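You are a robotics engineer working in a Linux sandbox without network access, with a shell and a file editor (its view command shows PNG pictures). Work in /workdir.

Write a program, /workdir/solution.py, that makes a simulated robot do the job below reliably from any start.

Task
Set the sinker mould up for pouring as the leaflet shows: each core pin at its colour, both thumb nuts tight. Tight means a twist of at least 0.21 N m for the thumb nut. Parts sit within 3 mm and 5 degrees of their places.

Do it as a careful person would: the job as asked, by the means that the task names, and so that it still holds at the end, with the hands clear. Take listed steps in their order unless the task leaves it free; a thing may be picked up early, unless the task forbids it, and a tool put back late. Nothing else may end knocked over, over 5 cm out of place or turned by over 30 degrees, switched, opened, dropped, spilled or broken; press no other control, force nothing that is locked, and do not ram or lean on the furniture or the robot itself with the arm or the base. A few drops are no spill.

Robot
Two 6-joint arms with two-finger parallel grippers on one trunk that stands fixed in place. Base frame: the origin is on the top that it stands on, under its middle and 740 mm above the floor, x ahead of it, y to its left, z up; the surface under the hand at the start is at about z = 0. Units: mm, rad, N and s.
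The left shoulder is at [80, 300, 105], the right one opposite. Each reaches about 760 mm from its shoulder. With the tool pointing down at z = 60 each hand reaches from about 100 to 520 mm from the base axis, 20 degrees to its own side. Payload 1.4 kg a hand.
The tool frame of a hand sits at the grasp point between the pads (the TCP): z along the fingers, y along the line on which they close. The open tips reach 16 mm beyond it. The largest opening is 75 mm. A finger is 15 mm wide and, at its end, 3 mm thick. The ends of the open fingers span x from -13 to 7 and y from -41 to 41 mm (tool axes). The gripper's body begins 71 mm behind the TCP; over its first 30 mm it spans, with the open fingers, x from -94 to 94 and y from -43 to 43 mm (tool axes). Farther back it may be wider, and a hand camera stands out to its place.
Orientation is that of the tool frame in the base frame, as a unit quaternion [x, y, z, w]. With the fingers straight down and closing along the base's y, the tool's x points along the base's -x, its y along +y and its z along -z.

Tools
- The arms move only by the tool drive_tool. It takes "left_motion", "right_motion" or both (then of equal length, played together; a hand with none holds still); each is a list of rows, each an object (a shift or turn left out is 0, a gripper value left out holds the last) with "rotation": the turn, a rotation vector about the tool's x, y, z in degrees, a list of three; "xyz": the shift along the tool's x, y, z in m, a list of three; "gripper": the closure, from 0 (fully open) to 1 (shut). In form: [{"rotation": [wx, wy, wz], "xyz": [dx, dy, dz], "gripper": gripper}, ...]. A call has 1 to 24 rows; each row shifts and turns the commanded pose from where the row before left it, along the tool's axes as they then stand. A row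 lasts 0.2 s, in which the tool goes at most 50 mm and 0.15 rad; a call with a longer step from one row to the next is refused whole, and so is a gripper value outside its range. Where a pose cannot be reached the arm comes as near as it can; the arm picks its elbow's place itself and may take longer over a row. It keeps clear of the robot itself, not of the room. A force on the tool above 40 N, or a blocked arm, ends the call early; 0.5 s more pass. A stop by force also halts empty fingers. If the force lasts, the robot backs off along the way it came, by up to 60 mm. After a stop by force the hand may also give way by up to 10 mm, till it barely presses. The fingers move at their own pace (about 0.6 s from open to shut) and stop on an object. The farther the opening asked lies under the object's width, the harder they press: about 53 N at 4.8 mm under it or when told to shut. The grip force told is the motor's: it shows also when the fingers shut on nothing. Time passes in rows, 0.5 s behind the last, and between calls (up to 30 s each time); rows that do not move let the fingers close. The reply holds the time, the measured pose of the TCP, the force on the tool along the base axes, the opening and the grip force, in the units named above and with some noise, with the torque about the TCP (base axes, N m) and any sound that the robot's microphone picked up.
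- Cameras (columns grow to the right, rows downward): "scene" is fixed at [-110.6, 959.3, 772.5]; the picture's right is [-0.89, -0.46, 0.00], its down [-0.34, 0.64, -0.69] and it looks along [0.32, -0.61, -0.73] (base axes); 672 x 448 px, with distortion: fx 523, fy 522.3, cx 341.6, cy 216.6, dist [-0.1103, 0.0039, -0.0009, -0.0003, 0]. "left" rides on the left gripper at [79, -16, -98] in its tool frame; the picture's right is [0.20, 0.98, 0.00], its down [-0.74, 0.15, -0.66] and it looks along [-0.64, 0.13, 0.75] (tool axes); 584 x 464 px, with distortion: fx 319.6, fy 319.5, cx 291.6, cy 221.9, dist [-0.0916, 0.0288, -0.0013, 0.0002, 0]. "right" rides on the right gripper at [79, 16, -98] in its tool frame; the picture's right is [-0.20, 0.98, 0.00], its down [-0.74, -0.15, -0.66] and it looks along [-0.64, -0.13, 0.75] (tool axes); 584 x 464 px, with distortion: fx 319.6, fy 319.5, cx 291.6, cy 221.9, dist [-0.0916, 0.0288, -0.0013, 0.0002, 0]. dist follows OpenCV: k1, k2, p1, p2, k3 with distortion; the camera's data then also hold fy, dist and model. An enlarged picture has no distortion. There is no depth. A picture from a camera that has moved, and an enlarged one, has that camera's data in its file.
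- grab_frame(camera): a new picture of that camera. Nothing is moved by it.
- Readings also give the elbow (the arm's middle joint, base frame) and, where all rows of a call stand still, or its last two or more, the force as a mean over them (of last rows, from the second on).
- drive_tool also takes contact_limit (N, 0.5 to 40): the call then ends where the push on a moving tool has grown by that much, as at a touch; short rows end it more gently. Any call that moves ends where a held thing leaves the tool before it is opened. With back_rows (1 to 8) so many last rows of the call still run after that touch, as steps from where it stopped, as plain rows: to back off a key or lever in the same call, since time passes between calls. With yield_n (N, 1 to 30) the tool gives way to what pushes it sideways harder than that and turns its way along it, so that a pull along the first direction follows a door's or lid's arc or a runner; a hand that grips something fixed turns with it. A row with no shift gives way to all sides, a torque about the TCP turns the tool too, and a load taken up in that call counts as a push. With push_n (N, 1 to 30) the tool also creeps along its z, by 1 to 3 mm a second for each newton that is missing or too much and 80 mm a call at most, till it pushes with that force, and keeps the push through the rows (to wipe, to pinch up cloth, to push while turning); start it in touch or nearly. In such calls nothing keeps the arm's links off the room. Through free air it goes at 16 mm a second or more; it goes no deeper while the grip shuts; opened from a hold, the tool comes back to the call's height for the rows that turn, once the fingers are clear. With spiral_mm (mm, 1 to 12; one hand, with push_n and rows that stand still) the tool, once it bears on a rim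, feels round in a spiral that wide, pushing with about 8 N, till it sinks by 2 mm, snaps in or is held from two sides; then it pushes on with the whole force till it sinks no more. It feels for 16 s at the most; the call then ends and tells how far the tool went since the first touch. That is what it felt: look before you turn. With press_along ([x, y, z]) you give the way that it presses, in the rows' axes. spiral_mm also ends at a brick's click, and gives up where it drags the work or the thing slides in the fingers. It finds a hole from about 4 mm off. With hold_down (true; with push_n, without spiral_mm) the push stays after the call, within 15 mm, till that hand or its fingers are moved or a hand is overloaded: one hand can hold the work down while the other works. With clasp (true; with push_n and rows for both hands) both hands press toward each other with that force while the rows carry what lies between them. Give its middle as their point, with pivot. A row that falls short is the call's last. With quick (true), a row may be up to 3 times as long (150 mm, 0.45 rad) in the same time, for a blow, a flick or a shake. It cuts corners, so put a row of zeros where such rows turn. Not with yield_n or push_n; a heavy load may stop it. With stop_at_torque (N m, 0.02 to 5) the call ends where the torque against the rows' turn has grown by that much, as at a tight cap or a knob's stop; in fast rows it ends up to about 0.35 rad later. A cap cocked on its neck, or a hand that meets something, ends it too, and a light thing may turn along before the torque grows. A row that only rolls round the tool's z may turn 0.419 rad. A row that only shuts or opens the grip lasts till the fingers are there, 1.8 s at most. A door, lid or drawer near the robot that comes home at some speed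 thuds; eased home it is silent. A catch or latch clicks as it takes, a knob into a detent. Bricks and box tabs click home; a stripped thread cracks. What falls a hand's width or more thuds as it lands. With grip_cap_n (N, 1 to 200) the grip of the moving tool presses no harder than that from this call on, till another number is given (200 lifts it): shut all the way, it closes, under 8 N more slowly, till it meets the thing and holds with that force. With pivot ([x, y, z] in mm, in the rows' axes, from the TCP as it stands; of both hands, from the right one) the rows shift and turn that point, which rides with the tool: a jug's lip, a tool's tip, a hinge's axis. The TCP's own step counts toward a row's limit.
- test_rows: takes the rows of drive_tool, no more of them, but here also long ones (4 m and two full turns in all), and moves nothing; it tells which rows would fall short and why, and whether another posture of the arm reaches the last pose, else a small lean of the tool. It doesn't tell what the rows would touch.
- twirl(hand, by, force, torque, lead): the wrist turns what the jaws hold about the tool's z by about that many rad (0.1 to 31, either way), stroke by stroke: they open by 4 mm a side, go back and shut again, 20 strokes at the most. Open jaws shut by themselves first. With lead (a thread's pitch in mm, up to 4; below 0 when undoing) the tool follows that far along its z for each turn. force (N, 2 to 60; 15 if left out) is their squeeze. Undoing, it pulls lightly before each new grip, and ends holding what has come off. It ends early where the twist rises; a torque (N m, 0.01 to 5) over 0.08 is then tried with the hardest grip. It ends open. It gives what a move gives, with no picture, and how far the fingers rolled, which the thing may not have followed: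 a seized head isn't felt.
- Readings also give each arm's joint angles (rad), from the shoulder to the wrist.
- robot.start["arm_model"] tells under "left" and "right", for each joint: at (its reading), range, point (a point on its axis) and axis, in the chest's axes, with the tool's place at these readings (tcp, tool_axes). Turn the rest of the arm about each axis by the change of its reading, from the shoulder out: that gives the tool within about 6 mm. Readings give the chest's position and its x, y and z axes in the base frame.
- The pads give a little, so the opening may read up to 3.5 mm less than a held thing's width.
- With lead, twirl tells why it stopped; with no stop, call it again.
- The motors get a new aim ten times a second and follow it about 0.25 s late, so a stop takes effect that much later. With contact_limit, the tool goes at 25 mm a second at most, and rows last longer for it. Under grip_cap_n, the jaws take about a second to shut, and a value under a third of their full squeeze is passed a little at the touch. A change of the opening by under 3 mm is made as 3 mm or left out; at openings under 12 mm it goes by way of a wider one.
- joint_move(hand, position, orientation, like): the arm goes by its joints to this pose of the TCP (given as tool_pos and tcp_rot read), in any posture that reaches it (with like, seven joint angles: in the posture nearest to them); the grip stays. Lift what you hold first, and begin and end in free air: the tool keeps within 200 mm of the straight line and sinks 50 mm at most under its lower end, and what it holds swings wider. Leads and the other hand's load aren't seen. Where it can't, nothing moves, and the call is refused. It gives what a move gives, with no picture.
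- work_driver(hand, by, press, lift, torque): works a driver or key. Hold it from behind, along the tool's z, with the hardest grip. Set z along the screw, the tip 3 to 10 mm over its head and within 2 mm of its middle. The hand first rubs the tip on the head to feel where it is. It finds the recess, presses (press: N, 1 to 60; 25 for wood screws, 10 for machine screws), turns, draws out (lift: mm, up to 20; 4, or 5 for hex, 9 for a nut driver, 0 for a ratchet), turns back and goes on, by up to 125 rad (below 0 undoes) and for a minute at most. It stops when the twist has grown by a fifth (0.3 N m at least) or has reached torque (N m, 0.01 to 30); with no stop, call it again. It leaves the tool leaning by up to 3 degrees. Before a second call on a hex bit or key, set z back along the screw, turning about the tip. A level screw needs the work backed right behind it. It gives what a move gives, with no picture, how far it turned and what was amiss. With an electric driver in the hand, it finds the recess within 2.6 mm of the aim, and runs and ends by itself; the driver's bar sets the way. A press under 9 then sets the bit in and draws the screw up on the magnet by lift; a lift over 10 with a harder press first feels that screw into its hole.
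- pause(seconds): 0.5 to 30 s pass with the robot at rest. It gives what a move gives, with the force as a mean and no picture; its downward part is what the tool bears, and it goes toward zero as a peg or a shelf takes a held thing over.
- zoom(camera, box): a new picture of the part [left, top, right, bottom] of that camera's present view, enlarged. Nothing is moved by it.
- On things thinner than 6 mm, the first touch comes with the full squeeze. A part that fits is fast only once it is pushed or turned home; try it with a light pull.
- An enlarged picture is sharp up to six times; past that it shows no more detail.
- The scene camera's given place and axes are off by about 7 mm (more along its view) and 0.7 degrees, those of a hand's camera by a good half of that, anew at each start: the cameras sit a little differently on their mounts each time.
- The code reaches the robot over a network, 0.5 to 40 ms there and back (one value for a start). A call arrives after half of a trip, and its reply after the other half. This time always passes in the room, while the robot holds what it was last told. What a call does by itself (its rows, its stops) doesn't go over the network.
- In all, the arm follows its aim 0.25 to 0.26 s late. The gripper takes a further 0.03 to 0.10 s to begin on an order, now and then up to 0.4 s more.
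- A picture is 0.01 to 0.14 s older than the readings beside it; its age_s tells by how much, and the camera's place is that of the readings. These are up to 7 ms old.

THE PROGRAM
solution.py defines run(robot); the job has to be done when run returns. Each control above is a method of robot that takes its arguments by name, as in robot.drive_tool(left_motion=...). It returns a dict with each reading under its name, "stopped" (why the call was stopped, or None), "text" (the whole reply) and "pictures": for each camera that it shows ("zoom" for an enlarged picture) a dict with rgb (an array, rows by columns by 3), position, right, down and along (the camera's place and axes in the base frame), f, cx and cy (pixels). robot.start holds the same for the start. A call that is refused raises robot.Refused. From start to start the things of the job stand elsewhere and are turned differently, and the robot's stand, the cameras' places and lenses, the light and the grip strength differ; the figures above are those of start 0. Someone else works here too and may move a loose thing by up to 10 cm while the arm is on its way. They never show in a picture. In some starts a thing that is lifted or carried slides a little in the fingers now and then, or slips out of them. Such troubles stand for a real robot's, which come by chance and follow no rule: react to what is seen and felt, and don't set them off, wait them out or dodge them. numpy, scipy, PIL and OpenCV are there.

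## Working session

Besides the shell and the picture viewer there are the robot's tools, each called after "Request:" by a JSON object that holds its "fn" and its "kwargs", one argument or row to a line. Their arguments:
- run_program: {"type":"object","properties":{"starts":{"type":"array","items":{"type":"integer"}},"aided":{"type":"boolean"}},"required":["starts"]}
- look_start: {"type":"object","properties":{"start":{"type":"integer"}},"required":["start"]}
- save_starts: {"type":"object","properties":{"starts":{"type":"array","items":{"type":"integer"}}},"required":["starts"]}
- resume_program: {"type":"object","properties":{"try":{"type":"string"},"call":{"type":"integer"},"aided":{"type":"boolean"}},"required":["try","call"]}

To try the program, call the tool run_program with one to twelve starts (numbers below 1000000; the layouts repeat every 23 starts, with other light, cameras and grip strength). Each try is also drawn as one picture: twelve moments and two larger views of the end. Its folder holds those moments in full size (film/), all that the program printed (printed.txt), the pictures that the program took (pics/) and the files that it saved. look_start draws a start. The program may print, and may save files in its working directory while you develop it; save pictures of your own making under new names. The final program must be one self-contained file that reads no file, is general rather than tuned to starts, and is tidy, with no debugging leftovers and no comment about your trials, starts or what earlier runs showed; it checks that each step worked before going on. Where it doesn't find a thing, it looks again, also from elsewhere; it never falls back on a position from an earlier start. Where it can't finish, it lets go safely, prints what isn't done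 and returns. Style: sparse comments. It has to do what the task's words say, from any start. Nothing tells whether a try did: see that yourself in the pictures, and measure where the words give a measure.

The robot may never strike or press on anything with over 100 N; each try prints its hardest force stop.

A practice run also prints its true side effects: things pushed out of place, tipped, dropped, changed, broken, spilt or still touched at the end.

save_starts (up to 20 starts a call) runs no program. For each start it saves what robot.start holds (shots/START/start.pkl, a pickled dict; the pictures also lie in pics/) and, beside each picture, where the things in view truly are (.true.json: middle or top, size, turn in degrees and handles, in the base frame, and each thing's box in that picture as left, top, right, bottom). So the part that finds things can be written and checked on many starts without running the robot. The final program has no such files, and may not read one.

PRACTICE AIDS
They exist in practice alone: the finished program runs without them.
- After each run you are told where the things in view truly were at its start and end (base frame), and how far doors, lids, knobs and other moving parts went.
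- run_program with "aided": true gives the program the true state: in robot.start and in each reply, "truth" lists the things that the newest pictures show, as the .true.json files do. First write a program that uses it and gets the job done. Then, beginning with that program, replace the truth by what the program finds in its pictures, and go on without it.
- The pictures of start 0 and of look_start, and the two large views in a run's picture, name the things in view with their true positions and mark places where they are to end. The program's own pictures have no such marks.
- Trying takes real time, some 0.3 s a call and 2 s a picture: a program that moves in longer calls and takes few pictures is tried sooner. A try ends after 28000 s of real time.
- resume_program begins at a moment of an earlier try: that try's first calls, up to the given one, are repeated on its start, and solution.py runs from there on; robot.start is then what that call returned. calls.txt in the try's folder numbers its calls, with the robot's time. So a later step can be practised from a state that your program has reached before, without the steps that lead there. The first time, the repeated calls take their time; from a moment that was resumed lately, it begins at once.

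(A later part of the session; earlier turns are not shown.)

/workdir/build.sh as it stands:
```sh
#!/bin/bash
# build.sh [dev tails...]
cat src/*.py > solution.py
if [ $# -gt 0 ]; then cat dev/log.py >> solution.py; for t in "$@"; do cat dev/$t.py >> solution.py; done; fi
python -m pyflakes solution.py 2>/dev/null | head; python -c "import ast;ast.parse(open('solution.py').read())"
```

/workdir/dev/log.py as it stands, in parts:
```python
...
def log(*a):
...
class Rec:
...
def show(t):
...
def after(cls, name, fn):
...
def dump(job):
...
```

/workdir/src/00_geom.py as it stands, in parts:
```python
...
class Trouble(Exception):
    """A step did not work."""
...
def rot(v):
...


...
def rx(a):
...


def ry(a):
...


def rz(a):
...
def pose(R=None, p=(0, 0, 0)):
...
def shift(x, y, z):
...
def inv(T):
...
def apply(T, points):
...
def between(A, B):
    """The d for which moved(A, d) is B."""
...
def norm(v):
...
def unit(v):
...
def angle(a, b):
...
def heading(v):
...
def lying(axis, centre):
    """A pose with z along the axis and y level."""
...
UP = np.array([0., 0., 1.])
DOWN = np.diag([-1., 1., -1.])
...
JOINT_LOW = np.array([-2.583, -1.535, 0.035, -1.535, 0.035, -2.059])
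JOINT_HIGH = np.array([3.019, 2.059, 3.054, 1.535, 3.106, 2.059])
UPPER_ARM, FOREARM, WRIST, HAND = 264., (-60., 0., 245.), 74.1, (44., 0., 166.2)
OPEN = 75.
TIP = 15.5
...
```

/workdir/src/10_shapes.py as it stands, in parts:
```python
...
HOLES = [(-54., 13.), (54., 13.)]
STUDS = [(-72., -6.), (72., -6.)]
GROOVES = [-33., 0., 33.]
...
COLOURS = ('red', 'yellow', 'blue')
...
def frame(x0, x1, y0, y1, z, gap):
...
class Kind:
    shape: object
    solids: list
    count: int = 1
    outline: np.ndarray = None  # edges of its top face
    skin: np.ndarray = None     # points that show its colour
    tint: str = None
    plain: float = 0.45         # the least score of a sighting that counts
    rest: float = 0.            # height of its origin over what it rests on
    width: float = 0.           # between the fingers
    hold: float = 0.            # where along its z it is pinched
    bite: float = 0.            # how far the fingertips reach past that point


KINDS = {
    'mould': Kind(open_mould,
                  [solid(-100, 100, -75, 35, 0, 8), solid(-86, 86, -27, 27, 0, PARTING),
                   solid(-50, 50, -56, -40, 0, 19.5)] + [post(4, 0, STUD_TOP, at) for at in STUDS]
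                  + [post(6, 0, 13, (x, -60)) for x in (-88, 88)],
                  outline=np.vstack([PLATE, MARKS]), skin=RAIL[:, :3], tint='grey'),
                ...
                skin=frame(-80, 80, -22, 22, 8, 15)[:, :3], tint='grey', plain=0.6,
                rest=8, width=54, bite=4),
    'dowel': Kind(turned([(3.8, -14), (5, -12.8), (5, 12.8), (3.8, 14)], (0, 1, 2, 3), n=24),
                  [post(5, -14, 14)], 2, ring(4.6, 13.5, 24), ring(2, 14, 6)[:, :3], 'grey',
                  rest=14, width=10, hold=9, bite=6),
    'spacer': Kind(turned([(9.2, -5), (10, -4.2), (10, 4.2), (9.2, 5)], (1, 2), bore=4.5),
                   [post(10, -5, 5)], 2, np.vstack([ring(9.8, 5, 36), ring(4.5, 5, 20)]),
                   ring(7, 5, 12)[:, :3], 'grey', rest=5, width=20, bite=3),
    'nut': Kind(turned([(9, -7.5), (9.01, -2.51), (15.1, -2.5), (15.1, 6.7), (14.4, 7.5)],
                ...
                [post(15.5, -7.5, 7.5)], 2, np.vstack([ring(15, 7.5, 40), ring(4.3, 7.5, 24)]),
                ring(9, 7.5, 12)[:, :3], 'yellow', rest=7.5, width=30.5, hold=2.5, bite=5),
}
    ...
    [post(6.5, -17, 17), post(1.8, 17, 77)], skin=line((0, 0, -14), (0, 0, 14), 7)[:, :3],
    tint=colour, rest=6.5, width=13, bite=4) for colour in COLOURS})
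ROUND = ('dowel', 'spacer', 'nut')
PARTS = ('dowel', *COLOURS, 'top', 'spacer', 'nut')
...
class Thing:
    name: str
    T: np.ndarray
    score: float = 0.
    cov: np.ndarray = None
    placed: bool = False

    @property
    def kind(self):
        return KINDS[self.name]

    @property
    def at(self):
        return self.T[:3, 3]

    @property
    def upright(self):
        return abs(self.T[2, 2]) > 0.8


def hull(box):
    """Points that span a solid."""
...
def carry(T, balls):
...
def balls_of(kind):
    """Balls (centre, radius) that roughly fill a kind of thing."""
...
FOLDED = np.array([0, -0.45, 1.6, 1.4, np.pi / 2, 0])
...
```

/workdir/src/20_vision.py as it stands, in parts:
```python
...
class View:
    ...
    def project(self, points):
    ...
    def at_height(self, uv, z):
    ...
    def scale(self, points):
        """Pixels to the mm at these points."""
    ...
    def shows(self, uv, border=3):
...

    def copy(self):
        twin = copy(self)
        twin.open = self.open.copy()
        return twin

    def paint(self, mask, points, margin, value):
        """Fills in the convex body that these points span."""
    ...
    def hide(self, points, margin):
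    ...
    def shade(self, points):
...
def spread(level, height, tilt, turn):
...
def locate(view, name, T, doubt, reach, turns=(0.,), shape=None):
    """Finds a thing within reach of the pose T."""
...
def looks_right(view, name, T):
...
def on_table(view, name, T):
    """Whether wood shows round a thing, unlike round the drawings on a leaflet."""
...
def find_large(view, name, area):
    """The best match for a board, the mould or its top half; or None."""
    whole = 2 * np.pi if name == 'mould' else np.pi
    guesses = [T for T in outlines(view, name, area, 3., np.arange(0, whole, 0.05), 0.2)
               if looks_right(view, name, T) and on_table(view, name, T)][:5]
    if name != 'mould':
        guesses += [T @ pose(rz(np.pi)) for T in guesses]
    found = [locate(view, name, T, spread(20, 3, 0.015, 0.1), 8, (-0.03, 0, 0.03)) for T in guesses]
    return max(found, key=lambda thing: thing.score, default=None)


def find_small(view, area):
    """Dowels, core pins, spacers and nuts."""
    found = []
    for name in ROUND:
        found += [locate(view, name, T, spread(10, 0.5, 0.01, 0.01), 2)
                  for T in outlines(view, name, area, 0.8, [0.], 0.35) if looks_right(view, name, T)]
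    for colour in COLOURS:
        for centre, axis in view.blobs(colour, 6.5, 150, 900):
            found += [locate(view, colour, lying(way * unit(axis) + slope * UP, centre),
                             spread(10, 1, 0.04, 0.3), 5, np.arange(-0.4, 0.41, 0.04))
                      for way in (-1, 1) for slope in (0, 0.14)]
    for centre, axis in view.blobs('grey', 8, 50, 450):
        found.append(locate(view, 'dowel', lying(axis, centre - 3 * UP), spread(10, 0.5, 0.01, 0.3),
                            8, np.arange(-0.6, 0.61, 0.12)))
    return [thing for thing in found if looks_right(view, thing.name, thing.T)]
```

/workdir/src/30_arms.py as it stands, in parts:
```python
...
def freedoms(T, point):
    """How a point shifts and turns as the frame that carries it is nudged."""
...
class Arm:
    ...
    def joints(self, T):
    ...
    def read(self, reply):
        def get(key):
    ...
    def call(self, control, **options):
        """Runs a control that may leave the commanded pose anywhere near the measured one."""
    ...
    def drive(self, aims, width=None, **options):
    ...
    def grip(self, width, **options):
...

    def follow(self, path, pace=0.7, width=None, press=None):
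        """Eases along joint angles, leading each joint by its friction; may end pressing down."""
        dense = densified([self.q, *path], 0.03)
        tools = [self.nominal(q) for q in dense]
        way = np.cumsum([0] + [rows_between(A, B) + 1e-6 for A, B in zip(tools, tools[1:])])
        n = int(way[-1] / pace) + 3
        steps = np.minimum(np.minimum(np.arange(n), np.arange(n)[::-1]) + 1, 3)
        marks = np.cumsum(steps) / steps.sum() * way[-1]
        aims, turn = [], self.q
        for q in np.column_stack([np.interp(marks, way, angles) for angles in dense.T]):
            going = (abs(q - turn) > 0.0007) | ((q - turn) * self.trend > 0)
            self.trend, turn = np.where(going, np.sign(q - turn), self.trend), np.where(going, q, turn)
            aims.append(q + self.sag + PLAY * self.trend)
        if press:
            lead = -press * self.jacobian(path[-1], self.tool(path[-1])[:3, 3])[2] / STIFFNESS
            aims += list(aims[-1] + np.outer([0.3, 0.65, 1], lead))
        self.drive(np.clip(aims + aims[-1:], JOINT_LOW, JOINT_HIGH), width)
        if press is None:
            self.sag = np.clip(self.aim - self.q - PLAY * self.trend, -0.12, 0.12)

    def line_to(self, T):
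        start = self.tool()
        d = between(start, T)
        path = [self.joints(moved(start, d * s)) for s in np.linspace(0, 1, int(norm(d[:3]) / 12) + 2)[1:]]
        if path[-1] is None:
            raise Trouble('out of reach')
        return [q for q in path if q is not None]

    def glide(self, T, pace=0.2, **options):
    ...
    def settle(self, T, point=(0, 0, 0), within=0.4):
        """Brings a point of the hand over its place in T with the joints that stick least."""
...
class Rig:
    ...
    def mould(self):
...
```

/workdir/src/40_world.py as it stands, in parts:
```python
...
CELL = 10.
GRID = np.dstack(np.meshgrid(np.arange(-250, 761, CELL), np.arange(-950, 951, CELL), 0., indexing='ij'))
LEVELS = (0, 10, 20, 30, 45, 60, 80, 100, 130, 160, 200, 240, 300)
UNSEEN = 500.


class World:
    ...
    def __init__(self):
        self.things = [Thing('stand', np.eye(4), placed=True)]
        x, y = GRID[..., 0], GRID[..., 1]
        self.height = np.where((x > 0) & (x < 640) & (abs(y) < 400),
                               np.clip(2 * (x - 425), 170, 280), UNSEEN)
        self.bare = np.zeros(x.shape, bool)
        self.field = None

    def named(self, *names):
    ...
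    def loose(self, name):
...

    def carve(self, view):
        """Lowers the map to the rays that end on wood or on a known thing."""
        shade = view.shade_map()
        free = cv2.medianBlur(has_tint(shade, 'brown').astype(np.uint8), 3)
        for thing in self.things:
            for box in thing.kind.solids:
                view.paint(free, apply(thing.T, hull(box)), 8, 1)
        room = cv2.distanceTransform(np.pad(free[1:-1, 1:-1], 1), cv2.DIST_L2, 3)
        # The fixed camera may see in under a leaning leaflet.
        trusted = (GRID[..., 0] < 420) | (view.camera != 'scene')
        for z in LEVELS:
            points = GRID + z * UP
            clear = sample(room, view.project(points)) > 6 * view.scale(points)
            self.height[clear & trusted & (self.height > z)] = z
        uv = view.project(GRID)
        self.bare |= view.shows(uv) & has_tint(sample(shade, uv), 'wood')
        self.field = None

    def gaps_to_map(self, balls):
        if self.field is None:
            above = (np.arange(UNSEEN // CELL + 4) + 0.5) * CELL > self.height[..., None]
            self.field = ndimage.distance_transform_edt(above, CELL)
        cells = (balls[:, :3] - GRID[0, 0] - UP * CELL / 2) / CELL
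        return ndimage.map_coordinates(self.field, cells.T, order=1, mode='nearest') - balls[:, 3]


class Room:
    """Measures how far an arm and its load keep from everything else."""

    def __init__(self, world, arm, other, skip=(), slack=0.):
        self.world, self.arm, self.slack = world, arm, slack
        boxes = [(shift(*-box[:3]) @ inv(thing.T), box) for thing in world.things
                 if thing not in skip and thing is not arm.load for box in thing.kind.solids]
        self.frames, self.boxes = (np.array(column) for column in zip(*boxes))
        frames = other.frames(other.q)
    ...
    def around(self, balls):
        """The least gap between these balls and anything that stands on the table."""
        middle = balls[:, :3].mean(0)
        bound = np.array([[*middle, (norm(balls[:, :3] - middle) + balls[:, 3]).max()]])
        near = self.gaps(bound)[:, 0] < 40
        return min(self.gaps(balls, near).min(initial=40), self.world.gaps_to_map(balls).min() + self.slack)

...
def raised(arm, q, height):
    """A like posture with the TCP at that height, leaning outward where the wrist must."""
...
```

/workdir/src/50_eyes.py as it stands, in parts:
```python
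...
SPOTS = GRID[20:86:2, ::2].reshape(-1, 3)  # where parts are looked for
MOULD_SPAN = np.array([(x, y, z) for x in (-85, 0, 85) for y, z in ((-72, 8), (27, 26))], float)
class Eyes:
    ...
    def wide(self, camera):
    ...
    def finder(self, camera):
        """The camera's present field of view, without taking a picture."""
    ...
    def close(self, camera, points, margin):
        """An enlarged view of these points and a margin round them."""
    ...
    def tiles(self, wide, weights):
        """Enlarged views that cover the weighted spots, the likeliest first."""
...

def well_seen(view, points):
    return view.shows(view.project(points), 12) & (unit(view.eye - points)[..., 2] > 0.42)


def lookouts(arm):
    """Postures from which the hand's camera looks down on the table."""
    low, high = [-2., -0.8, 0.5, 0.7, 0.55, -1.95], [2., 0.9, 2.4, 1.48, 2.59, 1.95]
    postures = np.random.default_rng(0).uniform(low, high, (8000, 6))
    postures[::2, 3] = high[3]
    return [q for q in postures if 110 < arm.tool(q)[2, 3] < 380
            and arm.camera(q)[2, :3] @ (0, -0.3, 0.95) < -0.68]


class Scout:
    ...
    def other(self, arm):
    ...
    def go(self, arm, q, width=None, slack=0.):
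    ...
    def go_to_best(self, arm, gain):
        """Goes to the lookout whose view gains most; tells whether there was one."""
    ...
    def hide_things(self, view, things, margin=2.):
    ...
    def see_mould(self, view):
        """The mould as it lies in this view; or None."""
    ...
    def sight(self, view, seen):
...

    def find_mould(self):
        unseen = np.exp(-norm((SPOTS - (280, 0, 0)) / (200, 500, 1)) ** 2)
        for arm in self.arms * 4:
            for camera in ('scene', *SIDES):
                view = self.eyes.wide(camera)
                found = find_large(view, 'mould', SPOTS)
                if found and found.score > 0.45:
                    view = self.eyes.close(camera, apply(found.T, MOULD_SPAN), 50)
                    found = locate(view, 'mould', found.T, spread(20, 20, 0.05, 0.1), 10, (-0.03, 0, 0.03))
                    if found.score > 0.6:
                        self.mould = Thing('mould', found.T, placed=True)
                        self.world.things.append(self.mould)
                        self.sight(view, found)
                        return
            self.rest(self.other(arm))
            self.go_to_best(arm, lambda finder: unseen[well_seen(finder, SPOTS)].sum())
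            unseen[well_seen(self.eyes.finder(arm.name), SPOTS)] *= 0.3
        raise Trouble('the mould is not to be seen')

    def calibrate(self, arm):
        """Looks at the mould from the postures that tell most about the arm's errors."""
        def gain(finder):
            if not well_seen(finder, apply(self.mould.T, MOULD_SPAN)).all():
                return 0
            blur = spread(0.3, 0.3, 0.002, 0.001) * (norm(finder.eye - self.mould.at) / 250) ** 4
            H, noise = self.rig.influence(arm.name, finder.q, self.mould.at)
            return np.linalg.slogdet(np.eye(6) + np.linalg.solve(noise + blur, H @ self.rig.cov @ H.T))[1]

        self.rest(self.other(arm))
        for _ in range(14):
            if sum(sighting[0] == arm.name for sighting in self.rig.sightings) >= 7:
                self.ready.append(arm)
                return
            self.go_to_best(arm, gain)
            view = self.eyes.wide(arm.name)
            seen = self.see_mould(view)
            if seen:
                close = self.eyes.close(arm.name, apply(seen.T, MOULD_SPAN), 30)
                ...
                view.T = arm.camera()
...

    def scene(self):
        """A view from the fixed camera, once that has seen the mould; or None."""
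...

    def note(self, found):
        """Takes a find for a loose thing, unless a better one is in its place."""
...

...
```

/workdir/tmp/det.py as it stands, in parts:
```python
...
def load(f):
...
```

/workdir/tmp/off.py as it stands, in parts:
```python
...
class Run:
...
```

View /workdir/tmp/m.png

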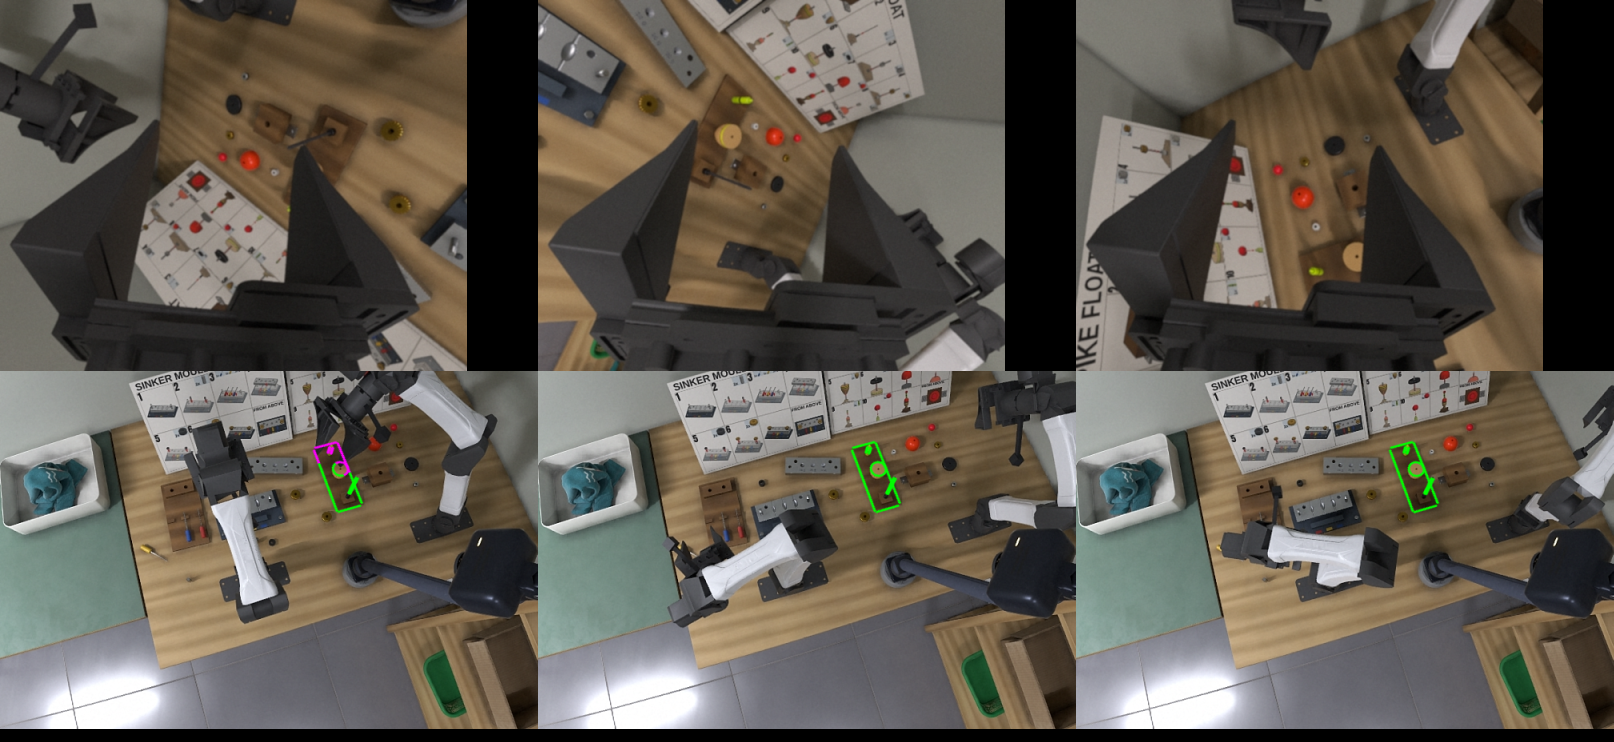

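```bash
cd /workdir; python - <<'E'
s=open('src/40_world.py').read()
s=s.replace("view.paint(free, apply(thing.T, hull(box)), 8, 1)","view.paint(free, np.minimum(apply(thing.T, hull(box)), (np.inf, np.inf, 70)), 8, 1)")
s=s.replace("""            self.height[clear & trusted & (self.height > z)] = z
""","""            self.height[clear & trusted & view.steep(points) & (self.height > z)] = z
""")
s=s.replace("self.bare |= view.shows(uv) & has_tint","self.bare |= view.shows(uv) & view.steep(GRID) & has_tint")
s=s.replace('''    def carve(self, view):''','''    def levels(self, spot, thing=None):
        """The heights of what a thing at that spot might rest on."""
        return [0.] + [t.at[2] + box[2] + box[5] for t in self.named('mould', 'top', *BOARDS) if t is not thing
                       for box in t.kind.solids if np.all(abs(apply(inv(t.T), spot) - box[:3])[:2] < box[3:5] + 10)]

    def carve(self, view):''')
open('src/40_world.py','w').write(s)
s=open('src/10_shapes.py').read()
s=s.replace("ROUND = (","BOARDS = ('pin board', 'peg board')\nROUND = (")
s=s.replace("    bite: float = 0.            # how far the fingertips reach past that point\n","    bite: float = 0.            # how far the fingertips reach past that point\n    entry: float = 0.           # how high over its place it meets the mould\n")
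s=s.replace("width=54, bite=4)","width=54, bite=-1, entry=43)").replace("hold=9, bite=6)","hold=9, bite=5, entry=14)").replace("width=20, bite=3)","width=20, bite=2.5, entry=27)").replace("hold=2.5, bite=5)","hold=2.5, bite=6, entry=17)").replace("width=13, bite=4)","width=13, bite=4, entry=3)")
s=s.replace("placed: bool = False\n","placed: bool = False\n    misses: int = 0\n")
open('src/10_shapes.py','w').write(s)
s=open('src/20_vision.py').read()
s=s.replace("    def copy(self):",'''    def steep(self, points):
        return unit(self.eye - points)[..., 2] > 0.42

    def sees(self, points):
        return self.shows(self.project(points), 12) & self.steep(points)

    def copy(self):''')
s=s.replace("0.05), 0.2)\n","0.05), 0.15)\n").replace("on_table(view, name, T)][:5]","on_table(view, name, T)][:7]")
s=s.replace("[0.], 0.35) if looks_right","[0.], 0.35)[:12] if looks_right")
open('src/20_vision.py','w').write(s)

s=open('src/50_eyes.py').read()
import re
a=s.index("def well_seen"); b=s.index("def lookouts"); s=s[:a]+s[b:]
s=re.sub(r"well_seen\((\w+), ",r"\1.sees(",s)
a=s.index("    def find_mould"); b=s.index("    def calibrate")
s=s[:a]+'''    def find_mould(self):
        cameras = ['scene']
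        for y, arm in product((250, 50, 400, 150, 0), self.arms):
            for camera in cameras:
                found = find_large(self.eyes.wide(camera), 'mould', SPOTS)
                if found and found.score > 0.47:
                    view = self.eyes.close(camera, apply(found.T, MOULD_SPAN), 50)
                    found = locate(view, 'mould', found.T, spread(20, 20, 0.05, 0.1), 10, (-0.03, 0, 0.03))
                    if found.score > 0.6:
                        self.mould = Thing('mould', found.T, placed=True)
                        self.world.things.append(self.mould)
                        self.sight(view, found)
                        return
            spots = SPOTS[norm(SPOTS - (280, y * arm.side, 0)) < 170]
            self.go_to_best(arm, lambda finder: finder.sees(spots).mean() ** 4)
            cameras = [arm.name, 'scene']
        raise Trouble('the mould is not to be seen')

'''+s[b:]
a=s.index("    def note(self, found)")
s=s[:a]+'''    def unmasked(self, view, name):
        """The view without the large things that could be taken for a part."""
        view = self.hide_things(view, self.world.named(*{'top', 'stand'} - {name}))
        if name in ('top', *BOARDS):
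            return self.hide_things(view, self.world.named('mould', *set(BOARDS) - {name}), 0)
        view.hide(apply(self.mould.T, hull(self.mould.kind.solids[1])), 0)
        return view

    def examine(self, camera, guess, reach):
        """A close look at a loose part; gives it as seen, resting on what is under it."""
        name, kind = guess.name, guess.kind
        view = self.eyes.close(camera, apply(guess.T, np.vstack([hull(b) for b in kind.solids])), reach + 8)
        poses, turns, tilt = [guess.T], (0.,), 0.006
        if name in COLOURS:
            axis = unit(guess.T[:3, 2] * (1, 1, 0))
            poses, tilt = [lying(axis + slope * UP, guess.at) for slope in (-0.1, 0.03, 0.16)], 0.08
        elif name == 'top':
            poses.append(guess.T @ pose(rz(np.pi)))
        if name == 'top' or not guess.upright:
            turns = np.arange(-0.12, 0.13, 0.02)
        seen = max((locate(view, name, T, spread(15, 6, tilt, 0.2), reach, turns) for T in poses),
                   key=lambda thing: thing.score)
        rest = kind.rest if seen.upright else kind.width / 2 + 15 * abs(seen.T[2, 2])
        drop = min((seen.at[2] - rest - z for z in self.world.levels(seen.at, guess)), key=abs)
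        if abs(drop) < 2 + 8 / view.scale(seen.at) + 2 * np.sqrt(seen.cov[2, 2]) or seen.at[2] < rest:
            spot = view.at_height(view.project(seen.at), seen.at[2] - drop)
            seen = locate(view, name, pose(seen.T[:3, :3], spot), spread(5, 0.05, tilt, 0.05), 1)
        seen.score *= looks_right(view, name, seen.T)
        return seen

    def rivals(self, found):
        return [t for t in self.world.named(*PARTS) if found.name in PARTS
                and norm((t.at - found.at)[:2]) < (22 if t.name == found.name else 14)]

    def note(self, found):
        """Takes a find for a loose thing, unless a better one is in its place."""
        rivals = self.rivals(found)
        if found.score > found.kind.plain and not any(t.placed or t.score > found.score for t in rivals):
            self.world.things = [t for t in self.world.things if t not in rivals] + [found]
            for spare in self.world.loose(found.name)[found.kind.count + (found.name in ROUND):]:
                self.world.things.remove(spare)

    def scan_large(self, view):
        for name in ('top', *BOARDS):
            if not any(t.placed or t.score > 0.75 for t in self.world.named(name)):
                found = find_large(self.unmasked(view, name), name, SPOTS)
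                if found and found.score > found.kind.plain:
                    spot = view.at_height(view.project(found.at), found.kind.rest)
                    self.note(Thing(name, pose(rz(heading(found.T[:, 0])), spot), found.score))

    def scan_small(self, view):
        for found in sorted(find_small(self.unmasked(view, ''), SPOTS), key=lambda t: -t.score):
            known = any(t.placed or t.score > found.score - 0.1 for t in self.rivals(found))
            supported = len(self.world.levels(found.at)) > 1 or on_table(view, found.name, found.T)
            if found.score > found.kind.plain and supported and view.steep(found.at) and not known:
                self.note(self.examine(view.camera, found, 5))

    def search(self, weights, enough, looks):
        """Looks the weighted spots over from one place after another till enough is found."""
        weights = weights.copy()
        for turn in range(looks):
            arm = self.ready[turn % len(self.ready)]
            self.rest(self.other(arm))
            if turn % 3 == 1:
                view = self.scene()
            else:
                likely = weights > 0.02 * weights.max()
                self.go_to_best(arm, lambda finder: weights[likely] @ finder.sees(SPOTS[likely]))
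                view = self.eyes.wide(arm.name)
            if view:
                self.scan_large(view)
                for tile in self.eyes.tiles(view, weights):
                    self.scan_small(tile)
                    if enough():
                        break
                self.world.carve(view)
                weights[view.sees(SPOTS)] *= 0.2
            if enough():
                return


'''
s=s.replace("            if not well_seen(finder","            if not finder.sees(")
s=s.replace('''            if not finder.sees(apply(self.mould.T, MOULD_SPAN)).all():
                return 0
''','''            if not finder.sees(apply(self.mould.T, MOULD_SPAN)).all() or any(
                    abs(finder.q - q).max() < 0.35 for q in visited):
                return 0
''').replace('''        self.rest(self.other(arm))
        for _ in range(14):''','''        self.rest(self.other(arm))
        visited = []
        for _ in range(14):''').replace('''            self.go_to_best(arm, gain)
''','''            self.go_to_best(arm, gain)
            visited.append(arm.q)
''')
open('src/50_eyes.py','w').write(s)
E
cat > src/60_plan.py <<'E'
# ---------------------------------------------------------------- choosing a grasp

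SPINS = np.arange(24) * np.pi / 12


@dataclass
class Plan:
    cost: float = np.inf
    arm: Arm = None
    pick: np.ndarray = None  # the tool's pose at the thing
    stop: np.ndarray = None  # where the thing is put down on its way, if it has to be


def holds(name):
    """The poses in the tool frame in which a kind of thing can be held."""
    kind = KINDS[name]
    tilts, turns = np.radians([0, -10, 10, -20, 20, -30, 30]), [0]
    if name in COLOURS:
        tilts = np.r_[tilts + np.pi / 2, tilts - np.pi / 2]
    elif name == 'dowel':
        tilts = np.r_[tilts, np.radians([-50, 50, -55, 55, -60, 60, -70, 70, 90])]
    elif name == 'top':
        turns = [0, np.pi]
    return [shift(0, 0, TIP - kind.bite) @ pose(DOWN @ ry(tilt) @ rz(turn)) @ shift(0, 0, -kind.hold)
            for tilt in tilts for turn in turns]


def alike(name, T):
    """The poses in which a thing looks as it does in T."""
    if name == 'top':
        return [T]
    ends = [T, T @ pose(rx(np.pi))] if name == 'dowel' and abs(T[2, 2]) < 0.5 else [T]
    return [end @ pose(rz(spin)) for end in ends for spin in SPINS]


def opening(name):
    return min(OPEN, KINDS[name].width + 18)


def above(arm, T, lift):
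    """Joint angles for the pose T lifted, leaning where the wrist must."""
    for share in (1, 0.5, 0):
        q = arm.joints(shift(0, 0, lift * share) @ T)
        if q is not None:
            return raised(arm, q, T[2, 3] + lift)
    raise Trouble('out of reach')


def strain(arm, tool):
    lean = angle(tool[:3, 2], -UP)
    q = arm.joints(tool) if lean < 1.1 and abs(tool[2, 1]) < 0.55 else None
    if q is None:
        return np.inf
    tight = np.maximum(0, 0.2 - np.minimum(q - JOINT_LOW, JOINT_HIGH - q)) @ (9, 9, 9, 3, 9, 9)
    wrist = apply(inv(arm.foot) @ tool, np.negative(HAND))
    return (5 * lean ** 2 + 2 * lean + tight + 4 * max(0, 1.1 - q[2]) + max(0, 150 - norm(wrist[:2])) / 40
            + 0.1 * abs(q[5]) + 0.1 * abs(q[5] - arm.q[5]))


def crowding(room, tool, width):
    cost = 0.
    for lift, wider, least, liked in ((0, 0, 0.2, 2), (1, 7, -9, 3), (10, 0, 2, 12), (45, 0, 4, 20)):
        gap = room.at(above(room.arm, tool, lift), width + wider)
        if gap < least:
            return np.inf
        cost += 2 * min(1, max(0, 1 - gap / liked))
    return cost


def best_tool(room, name, T, hold, width, limit=np.inf, shunned=()):
    """The cost and the pose of the best way to have the tool at a thing in T."""
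    def repeats(tool):
        return sum(norm(between(tool, bad) * np.repeat([1, 60], 3)) < 25 for bad in shunned)

    tools = [S @ inv(hold) for S in alike(name, T)]
    rated = [(strain(room.arm, tool), tool) for tool in tools if tool[2, 2] < -0.4]
    best = None
    for cost, tool in sorted(rated, key=lambda r: r[0]):
        if cost >= limit:
            break
        cost += crowding(room, tool, width) + 3 * repeats(tool)
        if cost < limit:
            limit, best = cost, tool
    return (np.inf, None) if best is None else (limit, best)


class Planner:
    """Chooses arm and grasp for taking a thing to its goal, by way of the table where it must."""

    def __init__(self, scout, thing, goal, slack, shunned):
        self.world, self.thing, self.name, self.shunned = scout.world, thing, thing.name, shunned
        self.ways = []
        for arm in scout.arms:
            room = scout.room(arm, [thing], slack)
            for hold in holds(self.name):
                fits = self.name != 'nut' or hold[2, 2] < -0.999
                cost = best_tool(room, self.name, goal, hold, thing.kind.width + 8)[0] if fits else np.inf
                cost += strain(arm, self.at_entry(room, goal, hold)) / 2 if cost < np.inf else 0
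                self.ways.append((room, hold, 0. if arm in scout.ready else 2., cost))
        self.halfway = (thing.at + goal[:3, 3]) / 2

    def at_entry(self, room, goal, hold):
        start = shift(0, 0, self.thing.kind.entry + 8) @ goal
        return min((T @ inv(hold) for T in alike(self.name, start)), key=lambda tool: strain(room.arm, tool))

    def direct(self, T, limit=np.inf):
        best = Plan(limit)
        for room, hold, toll, onward in sorted(self.ways, key=lambda way: way[3]):
            if toll + onward < best.cost:
                cost, tool = best_tool(room, self.name, T, hold, opening(self.name),
                                       best.cost - toll - onward, self.shunned)
                if tool is not None:
                    best = Plan(cost + toll + onward, room.arm, tool)
        return best

    def plan(self):
        best = self.direct(self.thing.T)
        if best.cost < 9:
            return best
        picks = [(*best_tool(room, self.name, self.thing.T, hold, opening(self.name), shunned=self.shunned),
                  room, hold, toll + 6) for room, hold, toll, _ in self.ways]
        picks = sorted((p for p in picks if p[0] + p[4] < best.cost), key=lambda p: p[0] + p[4])[:6]
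        found = 0
        for stop in free_places(self.world, self.ways[0][0], self.thing, self.halfway) if picks else ():
            onward = self.direct(stop, best.cost - picks[0][0] - picks[0][4])
            for cost, tool, room, hold, toll in picks if onward.arm else ():
                cost += toll + onward.cost + norm(stop[:3, 3] - self.halfway) / 150
                cost += best_tool(room, self.name, stop, hold, opening(self.name), best.cost - cost)[0]
                if cost < best.cost:
                    best = Plan(cost, room.arm, tool, stop)
            found += best.arm is not None
            if found > 120:
                break
        return best


def free_places(world, room, thing, near):
    """Poses on bare table where a thing can be put down, the nearest first."""
    roomy = ((ndimage.distance_transform_edt(world.bare & (world.height == 0), CELL) > 25)
             & (ndimage.distance_transform_edt(world.height < 100, CELL) > 60))
    spots = GRID[::3, ::3][roomy[::3, ::3]]
    balls = balls_of(thing.kind)
    for spot in spots[np.argsort(norm(spots - near))][:150]:
        if not thing.upright:
            places = [lying(rz(a)[:, 0], spot + UP * thing.kind.width / 2) for a in SPINS[::2]]
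        else:
            places = [pose(rz(a), spot + UP * thing.kind.rest) for a in SPINS[::2 if thing.name == 'top' else 24]]
        yield from (T for T in places if room.around(carry(T, balls)) > 15)


E
cat > src/70_work.py <<'E'
# ---------------------------------------------------------------- handling parts

class Worker(Scout):
    def __init__(self, robot):
        super().__init__(robot)
        self.shunned = []

    def look_for(self, name, near):
        """Searches round the place where a part was, then all over the table."""
        wanted = KINDS[name].count

        def enough():
            return sum(t.placed or t.score > 0.6 for t in self.world.named(name)) >= wanted
        if near is not None:
            self.search(np.exp(-(norm(SPOTS - near * (1, 1, 0)) / 130) ** 4), enough, 3)
        if not self.world.loose(name):
            self.search(self.work_area(), enough, 9)
        if not self.world.loose(name):
            raise Trouble(f'no {name} is to be seen')

    def work_area(self):
        return np.exp(-norm((SPOTS - apply(self.mould.T, (-50, -20, 0))) / (330, 380, 1)) ** 4)

    def choose(self, thing, goal):
        for slack in (0, 20, 60):
            plan = Planner(self, thing, goal, slack, self.shunned).plan()
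            if plan.arm:
                return plan, slack
        thing.score *= 0.7
        raise Trouble(f'no way to take the {thing.name}')

    def approach(self, name, place):
        """Brings an open hand over a part of that kind and sees that it is there."""
        for _ in range(8):
            if not self.world.loose(name):
                self.look_for(name, None)
            thing = self.world.loose(name)[0]
            plan, slack = self.choose(thing, self.mould.T @ place)
            arm = plan.arm
            if arm not in self.ready:
                self.calibrate(arm)
                continue
            self.rest(self.other(arm))
            try:
                self.go(arm, above(arm, plan.pick, 45), opening(name), slack)
            except Trouble:
                self.shunned.append(plan.pick)
                raise
            seen = self.examine(arm.name, thing, 15)
            if seen.score < seen.kind.plain:
                self.world.things.remove(thing)
                self.look_for(name, thing.at)
                continue
            thing.T, thing.score = seen.T, max(thing.score, seen.score)
            plan, _ = self.choose(thing, self.mould.T @ place)
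            off = between(arm.tool(), plan.pick)
            if plan.arm is arm and norm(off[:2]) < 30 and norm(off[3:]) < 0.45:
                return thing, plan
        raise Trouble(f'the {name} does not keep still')

    def pick(self, thing, plan):
        arm, kind = plan.arm, thing.kind
        self.shunned.append(plan.pick)
        pinch = (0, 0, TIP - kind.bite)
        arm.glide(shift(0, 0, 20) @ plan.pick, 0.3)
        arm.settle(plan.pick, pinch, 1.5)
        arm.glide(shift(0, 0, 5) @ plan.pick, 0.15)
        arm.settle(plan.pick, pinch, 0.6)
        arm.glide(plan.pick, 0.1, press=0)
        if arm.tool()[2, 3] > plan.pick[2, 3] + 2.5:
            raise Trouble(f'the fingers do not get down to the {thing.name}')
        arm.grip(0, grip_cap_n=7)
        arm.grip(0, grip_cap_n=200)
        if not kind.width - 4 < arm.width < kind.width + 2:
            raise Trouble(f'the fingers missed the {thing.name}')
        arm.load, arm.hold = thing, pinched(thing, inv(arm.tool()) @ thing.T)
        self.see_load(arm, 0.5, 0.01)
        arm.follow([above(arm, arm.tool(), lift) for lift in (10, 25, 45)], 0.25)
        self.shunned.pop()

    def see_load(self, arm, height, tilt):
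        """Measures how the part sits in the fingers."""
        thing = arm.load
        T = arm.tool() @ arm.hold
        view = self.eyes.close(arm.name, apply(T, np.vstack([hull(b) for b in thing.kind.solids])), 10)
        tool = arm.tool()
        T = tool @ arm.hold
        ways = freedoms(tool @ shift(0, 0, TIP - thing.kind.bite), T[:3, 3]) * (3, 1, height, 0.008, tilt, 0.012)
        seen = locate(view, thing.name, T, ways @ ways.T, 4)
        if seen.score > 0.35:
            arm.hold = inv(tool) @ seen.T
        return seen

    def hover(self, arm, goal, lift):
        """Carries the load to over its goal; gives the goal turned as the hand holds it."""
        thing = arm.load
        for slack in (0, 20, 60):
            _, tool = best_tool(self.room(arm, slack=slack), thing.name, shift(0, 0, 2) @ goal, arm.hold,
                                thing.kind.width + 8, shunned=self.shunned)
            if tool is not None:
                self.go(arm, above(arm, tool, lift + 15), slack=slack)
                arm.follow([above(arm, tool, lift - 2)], 0.25)
                return shift(0, 0, -2) @ tool @ arm.hold
        raise Trouble(f'no way to set the {thing.name} down')

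    def let_go(self, arm, lift):
        thing = arm.load
        thing.T = arm.tool() @ arm.hold
        arm.relax()
        arm.grip(thing.kind.width + 9)
        arm.load = None
        tool = arm.tool()
        arm.follow([above(arm, tool, z) for z in np.linspace(0, lift, 6)[1:]], 0.2)

    def lay_down(self, arm, place):
        thing = arm.load
        place = self.hover(arm, place, 15)
        tool = place @ inv(arm.hold)
        arm.glide(shift(0, 0, 4) @ tool, 0.15)
        arm.glide(tool, 0.05, press=2)
        self.let_go(arm, 45)
        thing.T = place

    def mould_here(self, arm):
        """The mould's pose by this arm's readings in its present posture."""
        if arm.load:
            arm.load.T = arm.tool() @ arm.hold
        view = self.eyes.wide(arm.name)
        seen = self.see_mould(view)
        return seen.T if seen else self.mould.T

    def insert(self, arm, place):
        """Lowers the load into its place; feels round a little where it catches."""
        kind = arm.load.kind
        place = inv(self.mould.T) @ self.hover(arm, self.mould.T @ place, kind.entry + 9)
        foot = (0, 0, 25 if arm.load.name in COLOURS else -kind.rest)
        for ahead, aside in ((0, 0), (0, 0), (1, 0), (-1, 0), (0, 1), (0, -1), (2, 0), (-2, 0)):
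            self.see_load(arm, 0.5, 0.01)
            tool = self.mould_here(arm) @ place @ inv(arm.hold)
            tool = shift(*tool[:2, :2] @ (ahead, aside), 0) @ tool
            for lift in (5, 2):
                arm.glide(shift(0, 0, kind.entry + lift) @ tool, 0.1)
                arm.settle(tool, apply(arm.hold, foot), 0.15 * lift)
            if arm.load.name == 'nut':
                arm.glide(shift(0, 0, kind.entry - 2) @ tool, 0.05, press=3)
                return tool
            inside = max(0, kind.entry - 6)
            arm.glide(shift(0, 0, inside) @ tool, 0.05, press=0)
            if arm.tool()[2, 3] < tool[2, 3] + inside + 3:
                arm.glide(tool, 0.1, press=3)
                return tool
            arm.glide(shift(0, 0, kind.entry + 8) @ tool, 0.1)
        raise Trouble(f'the {arm.load.name} does not go in')

    def read_marks(self):
        """The colours of the marks, in the order of the grooves."""
        spots = [apply(self.mould.T, frame(x - 6, x + 6, -71, -68, 8.4, 2)[:, :3]) for x in GROOVES]
        arm = self.ready[0]
        for _ in range(5):
            view = self.hide_things(self.eyes.close(arm.name, np.vstack(spots), 40), self.world.named(*COLOURS))
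            red, blue, _ = np.array([view.shade(points) for points in spots]).T
            order = list(np.argsort(blue))
            order[:2] = sorted(order[:2], key=lambda i: -red[i])
            if (all(view.sees(points).any() for points in spots) and red[order[0]] > red[order[1]] + 0.2
                    and blue[order[2]] > blue[order[1]] + 0.6 and blue[order[1]] < 0.1):
                return [COLOURS[order.index(i)] for i in range(3)]
            self.go_to_best(arm, lambda finder: finder.sees(np.vstack(spots)).all()
                            * unit(finder.eye - spots[1][0]) @ self.mould.T[:3, :3] @ (0, -0.4, 1))
        raise Trouble('the colour marks cannot be read')


def pinched(thing, hold):
    """A part's pose in the tool frame once the pads have centred and squared it."""
    R, pinch = hold[:3, :3], apply(hold, (0, 0, thing.kind.hold))
    if thing.name == 'top':
        R = rot(np.cross(R[:, 1], (0, np.sign(R[1, 1]), 0))) @ R
    else:
        R = rot(np.cross(R[:, 2], unit(R[:, 2] * (1, 0, 1)))) @ R
    return pose(R, pinch * (1, 0, 1)) @ shift(0, 0, -thing.kind.hold)


E
python - <<'E'
s=open('/workdir/src/30_arms.py').read()
s=s.replace("    def follow(self, path",'''    def relax(self):
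        """Stops pressing on whatever the hand touches."""
        self.trend = np.zeros(6)
        self.drive([self.q + self.sag] * 2)

    def follow(self, path''')
open('/workdir/src/30_arms.py','w').write(s)
E
cat >> dev/log.py <<'E'
DEG = np.repeat([1, 57.3], 3)
after(Scout, 'examine', lambda s, r, c, g, reach: log('examine', c, show(g), '->', show(r)))
after(Worker, 'choose', lambda s, r, t, g: log('plan', t.name, r[0].arm.name, r[0].cost, 'slack', r[1], 'z', r[0].pick[:3, 2], 'q', r[0].arm.joints(r[0].pick), 'stop', None if r[0].stop is None else r[0].stop[:2, 3]))
after(Worker, 'see_load', lambda s, r, arm, *a: log('load', r.score, 'w', arm.width, arm.hold[:3, 3], arm.hold[:3, 2].round(3).tolist()))
def _glide(s, r, T, *a, **k): log('  glide z', T[2, 3], 'err', between(T, s.tool()) * DEG, k.get('press', ''), 'F', STATE['last'][s.name + '_wrist_force'])
after(Arm, 'glide', _glide)
after(Arm, 'settle', lambda s, r, T, p=(0, 0, 0), w=0: log('  settle', (apply(s.tool(), p) - apply(T, p))[:2]))
E
cat > dev/first.py <<'E'
def run(robot):
    job = Worker(Rec(robot))
    try:
        for arm in job.arms: job.rest(arm)
        job.find_mould(); log('mould', show(job.mould))
        v = job.scene()
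        if v: job.scan_large(v)
        arm = job.arms[0]
        job.calibrate(arm)
        job.search(job.work_area(), lambda: all(sum(t.score > .6 for t in job.world.named(n)) >= KINDS[n].count for n in PARTS + BOARDS), 6)
        for t in job.world.things: log(show(t))
        marks = job.read_marks(); log(marks)
        steps = [('dowel', shift(*h, 26)) for h in HOLES] + [(c, lying((0, 1, 0), (x, -45.7, 26))) for c, x in zip(marks, GROOVES)] + [('top', shift(0, 0, 34))] + [('spacer', shift(*h, 47)) for h in STUDS] + [('nut', shift(*h, 59.5)) for h in STUDS]
        for name, place in steps:
            log('=====', name)
            for _ in range(3):
                thing, plan = job.approach(name, place); arm = plan.arm
                job.pick(thing, plan)
                if plan.stop is None: break
                job.lay_down(arm, plan.stop)
            tool = job.insert(arm, place)
            job.see_load(arm, .5, .01)
            if name == 'nut':
                for k in range(5):
                    r = arm.call('twirl', hand=arm.name, by=25, force=15, torque=0.35, lead=1.25)
                    log(r['text'][:400].replace('\n', ' | '), between(tool, arm.tool()) * DEG)
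                    job.eyes.close(arm.name, apply(job.mould.T @ place, [(0, 0, 0)]), 35)
                    if arm.tool()[2, 3] < tool[2, 3] + 1.5: break
            job.let_go(arm, 45)
            thing.T = job.mould.T @ place; thing.placed = True
            if name == 'top': job.mould_shape = shut_mould
            job.mould_here(arm); job.eyes.close(arm.name, apply(thing.T, np.vstack([hull(b) for b in thing.kind.solids])), 15)
    except Exception: log(traceback.format_exc())
    dump(job)
E
./build.sh first; cat > tmp/t.py <<'E'
from off import *
for s in (1,12):
    r=Run(f'runs/010_start{s}'); job=Worker(r.robot); job.rig.errors[:]=r.L['errors']; job.world.things=r.things; job.world.height=r.L['height']; job.world.bare=r.L['bare']; job.mould=job.world.named('mould')[0]; job.ready=[job.arms[0]]
    job.arms[1].q=FOLDED; b=job.world.named('pin board')[0]; b.T=pose(rz(0),b.at*(1,1,0))
    P={'dowel':shift(*HOLES[0],26),'top':shift(0,0,34),'spacer':shift(*STUDS[0],47),'nut':shift(*STUDS[1],59.5)}
    for t in job.world.named(*PARTS):
        t0=time.time()
        try: p,sl=job.choose(t,job.mould.T@P.get(t.name,lying((0,1,0),(0,-45.7,26)))); print(t.name,t.at.round(),p.arm.name,round(p.cost,1),sl,p.pick[:3,2],None if p.stop is None else p.stop[:2,3],round(time.time()-t0,1))
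        except Trouble as e: print(t.name,t.at,e,round(time.time()-t0,1))
E
python tmp/t.py
```

```text
yellow [249. 587.   6.] left 7.7 60 [-0.12 -0.11 -0.99] [170. 460.] 11.8
top [399. 139.   7.] left 1.4 0 [-0.    0.01 -1.  ] None 0.1
nut [287. 106.   7.] left 0.0 0 [ 0.  0. -1.] None 0.0
spacer [ 273. -121.    5.] left 0.8 0 [ 0. -0. -1.] None 0.6
spacer [389. 307.   5.] left 0.9 0 [-0. -0. -1.] None 0.6
blue [253.27 451.09   6.59] no way to take the blue 0.7
dowel [228. 349.  14.] left 0.5 0 [-0.   -0.01 -1.  ] None 0.6
red [250.47 411.37   4.09] no way to take the red 0.7
spacer [164. 220.   4.] left 0.6 0 [ 0.01  0.   -1.  ] None 0.6
dowel [121. 481.  14.] left 0.5 0 [ 0.  0. -1.] None 0.6
nut [191.  38.   7.] left 0.0 0 [ 0.  0. -1.] None 0.0
dowel [ 371.94 -118.42    5.  ] no way to take the dowel 2.3
dowel [392. 474.  14.] left 19.7 0 [ 0.66 -0.38 -0.65] None 2.9
spacer [400. 542.   5.] left 4.6 20 [ 0.04 -0.17 -0.98] None 1.5
spacer [ 152. -120.    5.] left 0.7 0 [ 0.    0.01 -1.  ] None 0.6
blue [  3. 490.   7.] left 0.3 0 [ 0.01 -0.04 -1.  ] None 0.1
yellow [153. 688.   7.] left 0.4 0 [-0.02  0.03 -1.  ] None 0.1
dowel [250.77 315.95   4.99] no way to take the dowel 2.2
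nut [342. 211.   7.] left 3.6 0 [ 0.01  0.01 -1.  ] None 0.0
red [141.95 476.64   6.51] no way to take the red 0.7
top [329. 405.   8.] left 2.1 0 [ 0.01  0.17 -0.98] None 0.1
dowel [214. 311.  14.] left 2.0 0 [-0.01 -0.01 -1.  ] None 0.6
spacer [243. 217.   5.] left 0.5 0 [-0.  0. -1.] None 0.6
nut [251. 283.   7.] left 0.2 0 [-0. -0. -1.] None 0.0
```

```bash
cd /workdir; python - <<'E'
s=open('src/40_world.py').read()
a=s.index("    def gaps_to_map"); b=s.index("class Room")
s=s[:a]+'''    def heights(self, bold):
        """The map with the leaflets leaning back; if bold, with all else sloping like them."""
        x, clear = GRID[..., 0], self.height == 0
        foot = ndimage.minimum_filter1d(np.where(clear, x, 415).max(0), 5)
        slope = np.where((x > foot) & clear.any(0), 2 * (x - foot), UNSEEN)
        if bold:
            slope = np.minimum(slope, 2 * ndimage.distance_transform_edt(~clear, CELL)) - 15
        return np.where(x < 640, np.minimum(self.height, slope), self.height)

    def gaps_to_map(self, balls, slack):
        bold = slack > 0
        if bold not in self.fields:
            above = (np.arange(UNSEEN // CELL + 4) + 0.5) * CELL > self.heights(bold)[..., None]
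            self.fields[bold] = ndimage.distance_transform_edt(above, CELL)
        cells = (balls[:, :3] - GRID[0, 0] - UP * CELL / 2) / CELL
        gaps = ndimage.map_coordinates(self.fields[bold], cells.T, order=1, mode='nearest')
        return gaps - balls[:, 3] + slack


'''+s[b:]
s=s.replace("self.field = None","self.fields = {}").replace("self.world.gaps_to_map(balls).min() + self.slack","self.world.gaps_to_map(balls, self.slack).min()")
s=s.replace("UNSEEN = 500.\n","UNSEEN = 500.\nSLACKS = (0, 1, 12)  # how far the map is taken to overstate things, as other ways run out\n")
open('src/40_world.py','w').write(s)
s=open('src/70_work.py').read().replace("(0, 20, 60)","SLACKS"); open('src/70_work.py','w').write(s)
E
./build.sh first
```

```text
(no output)
```

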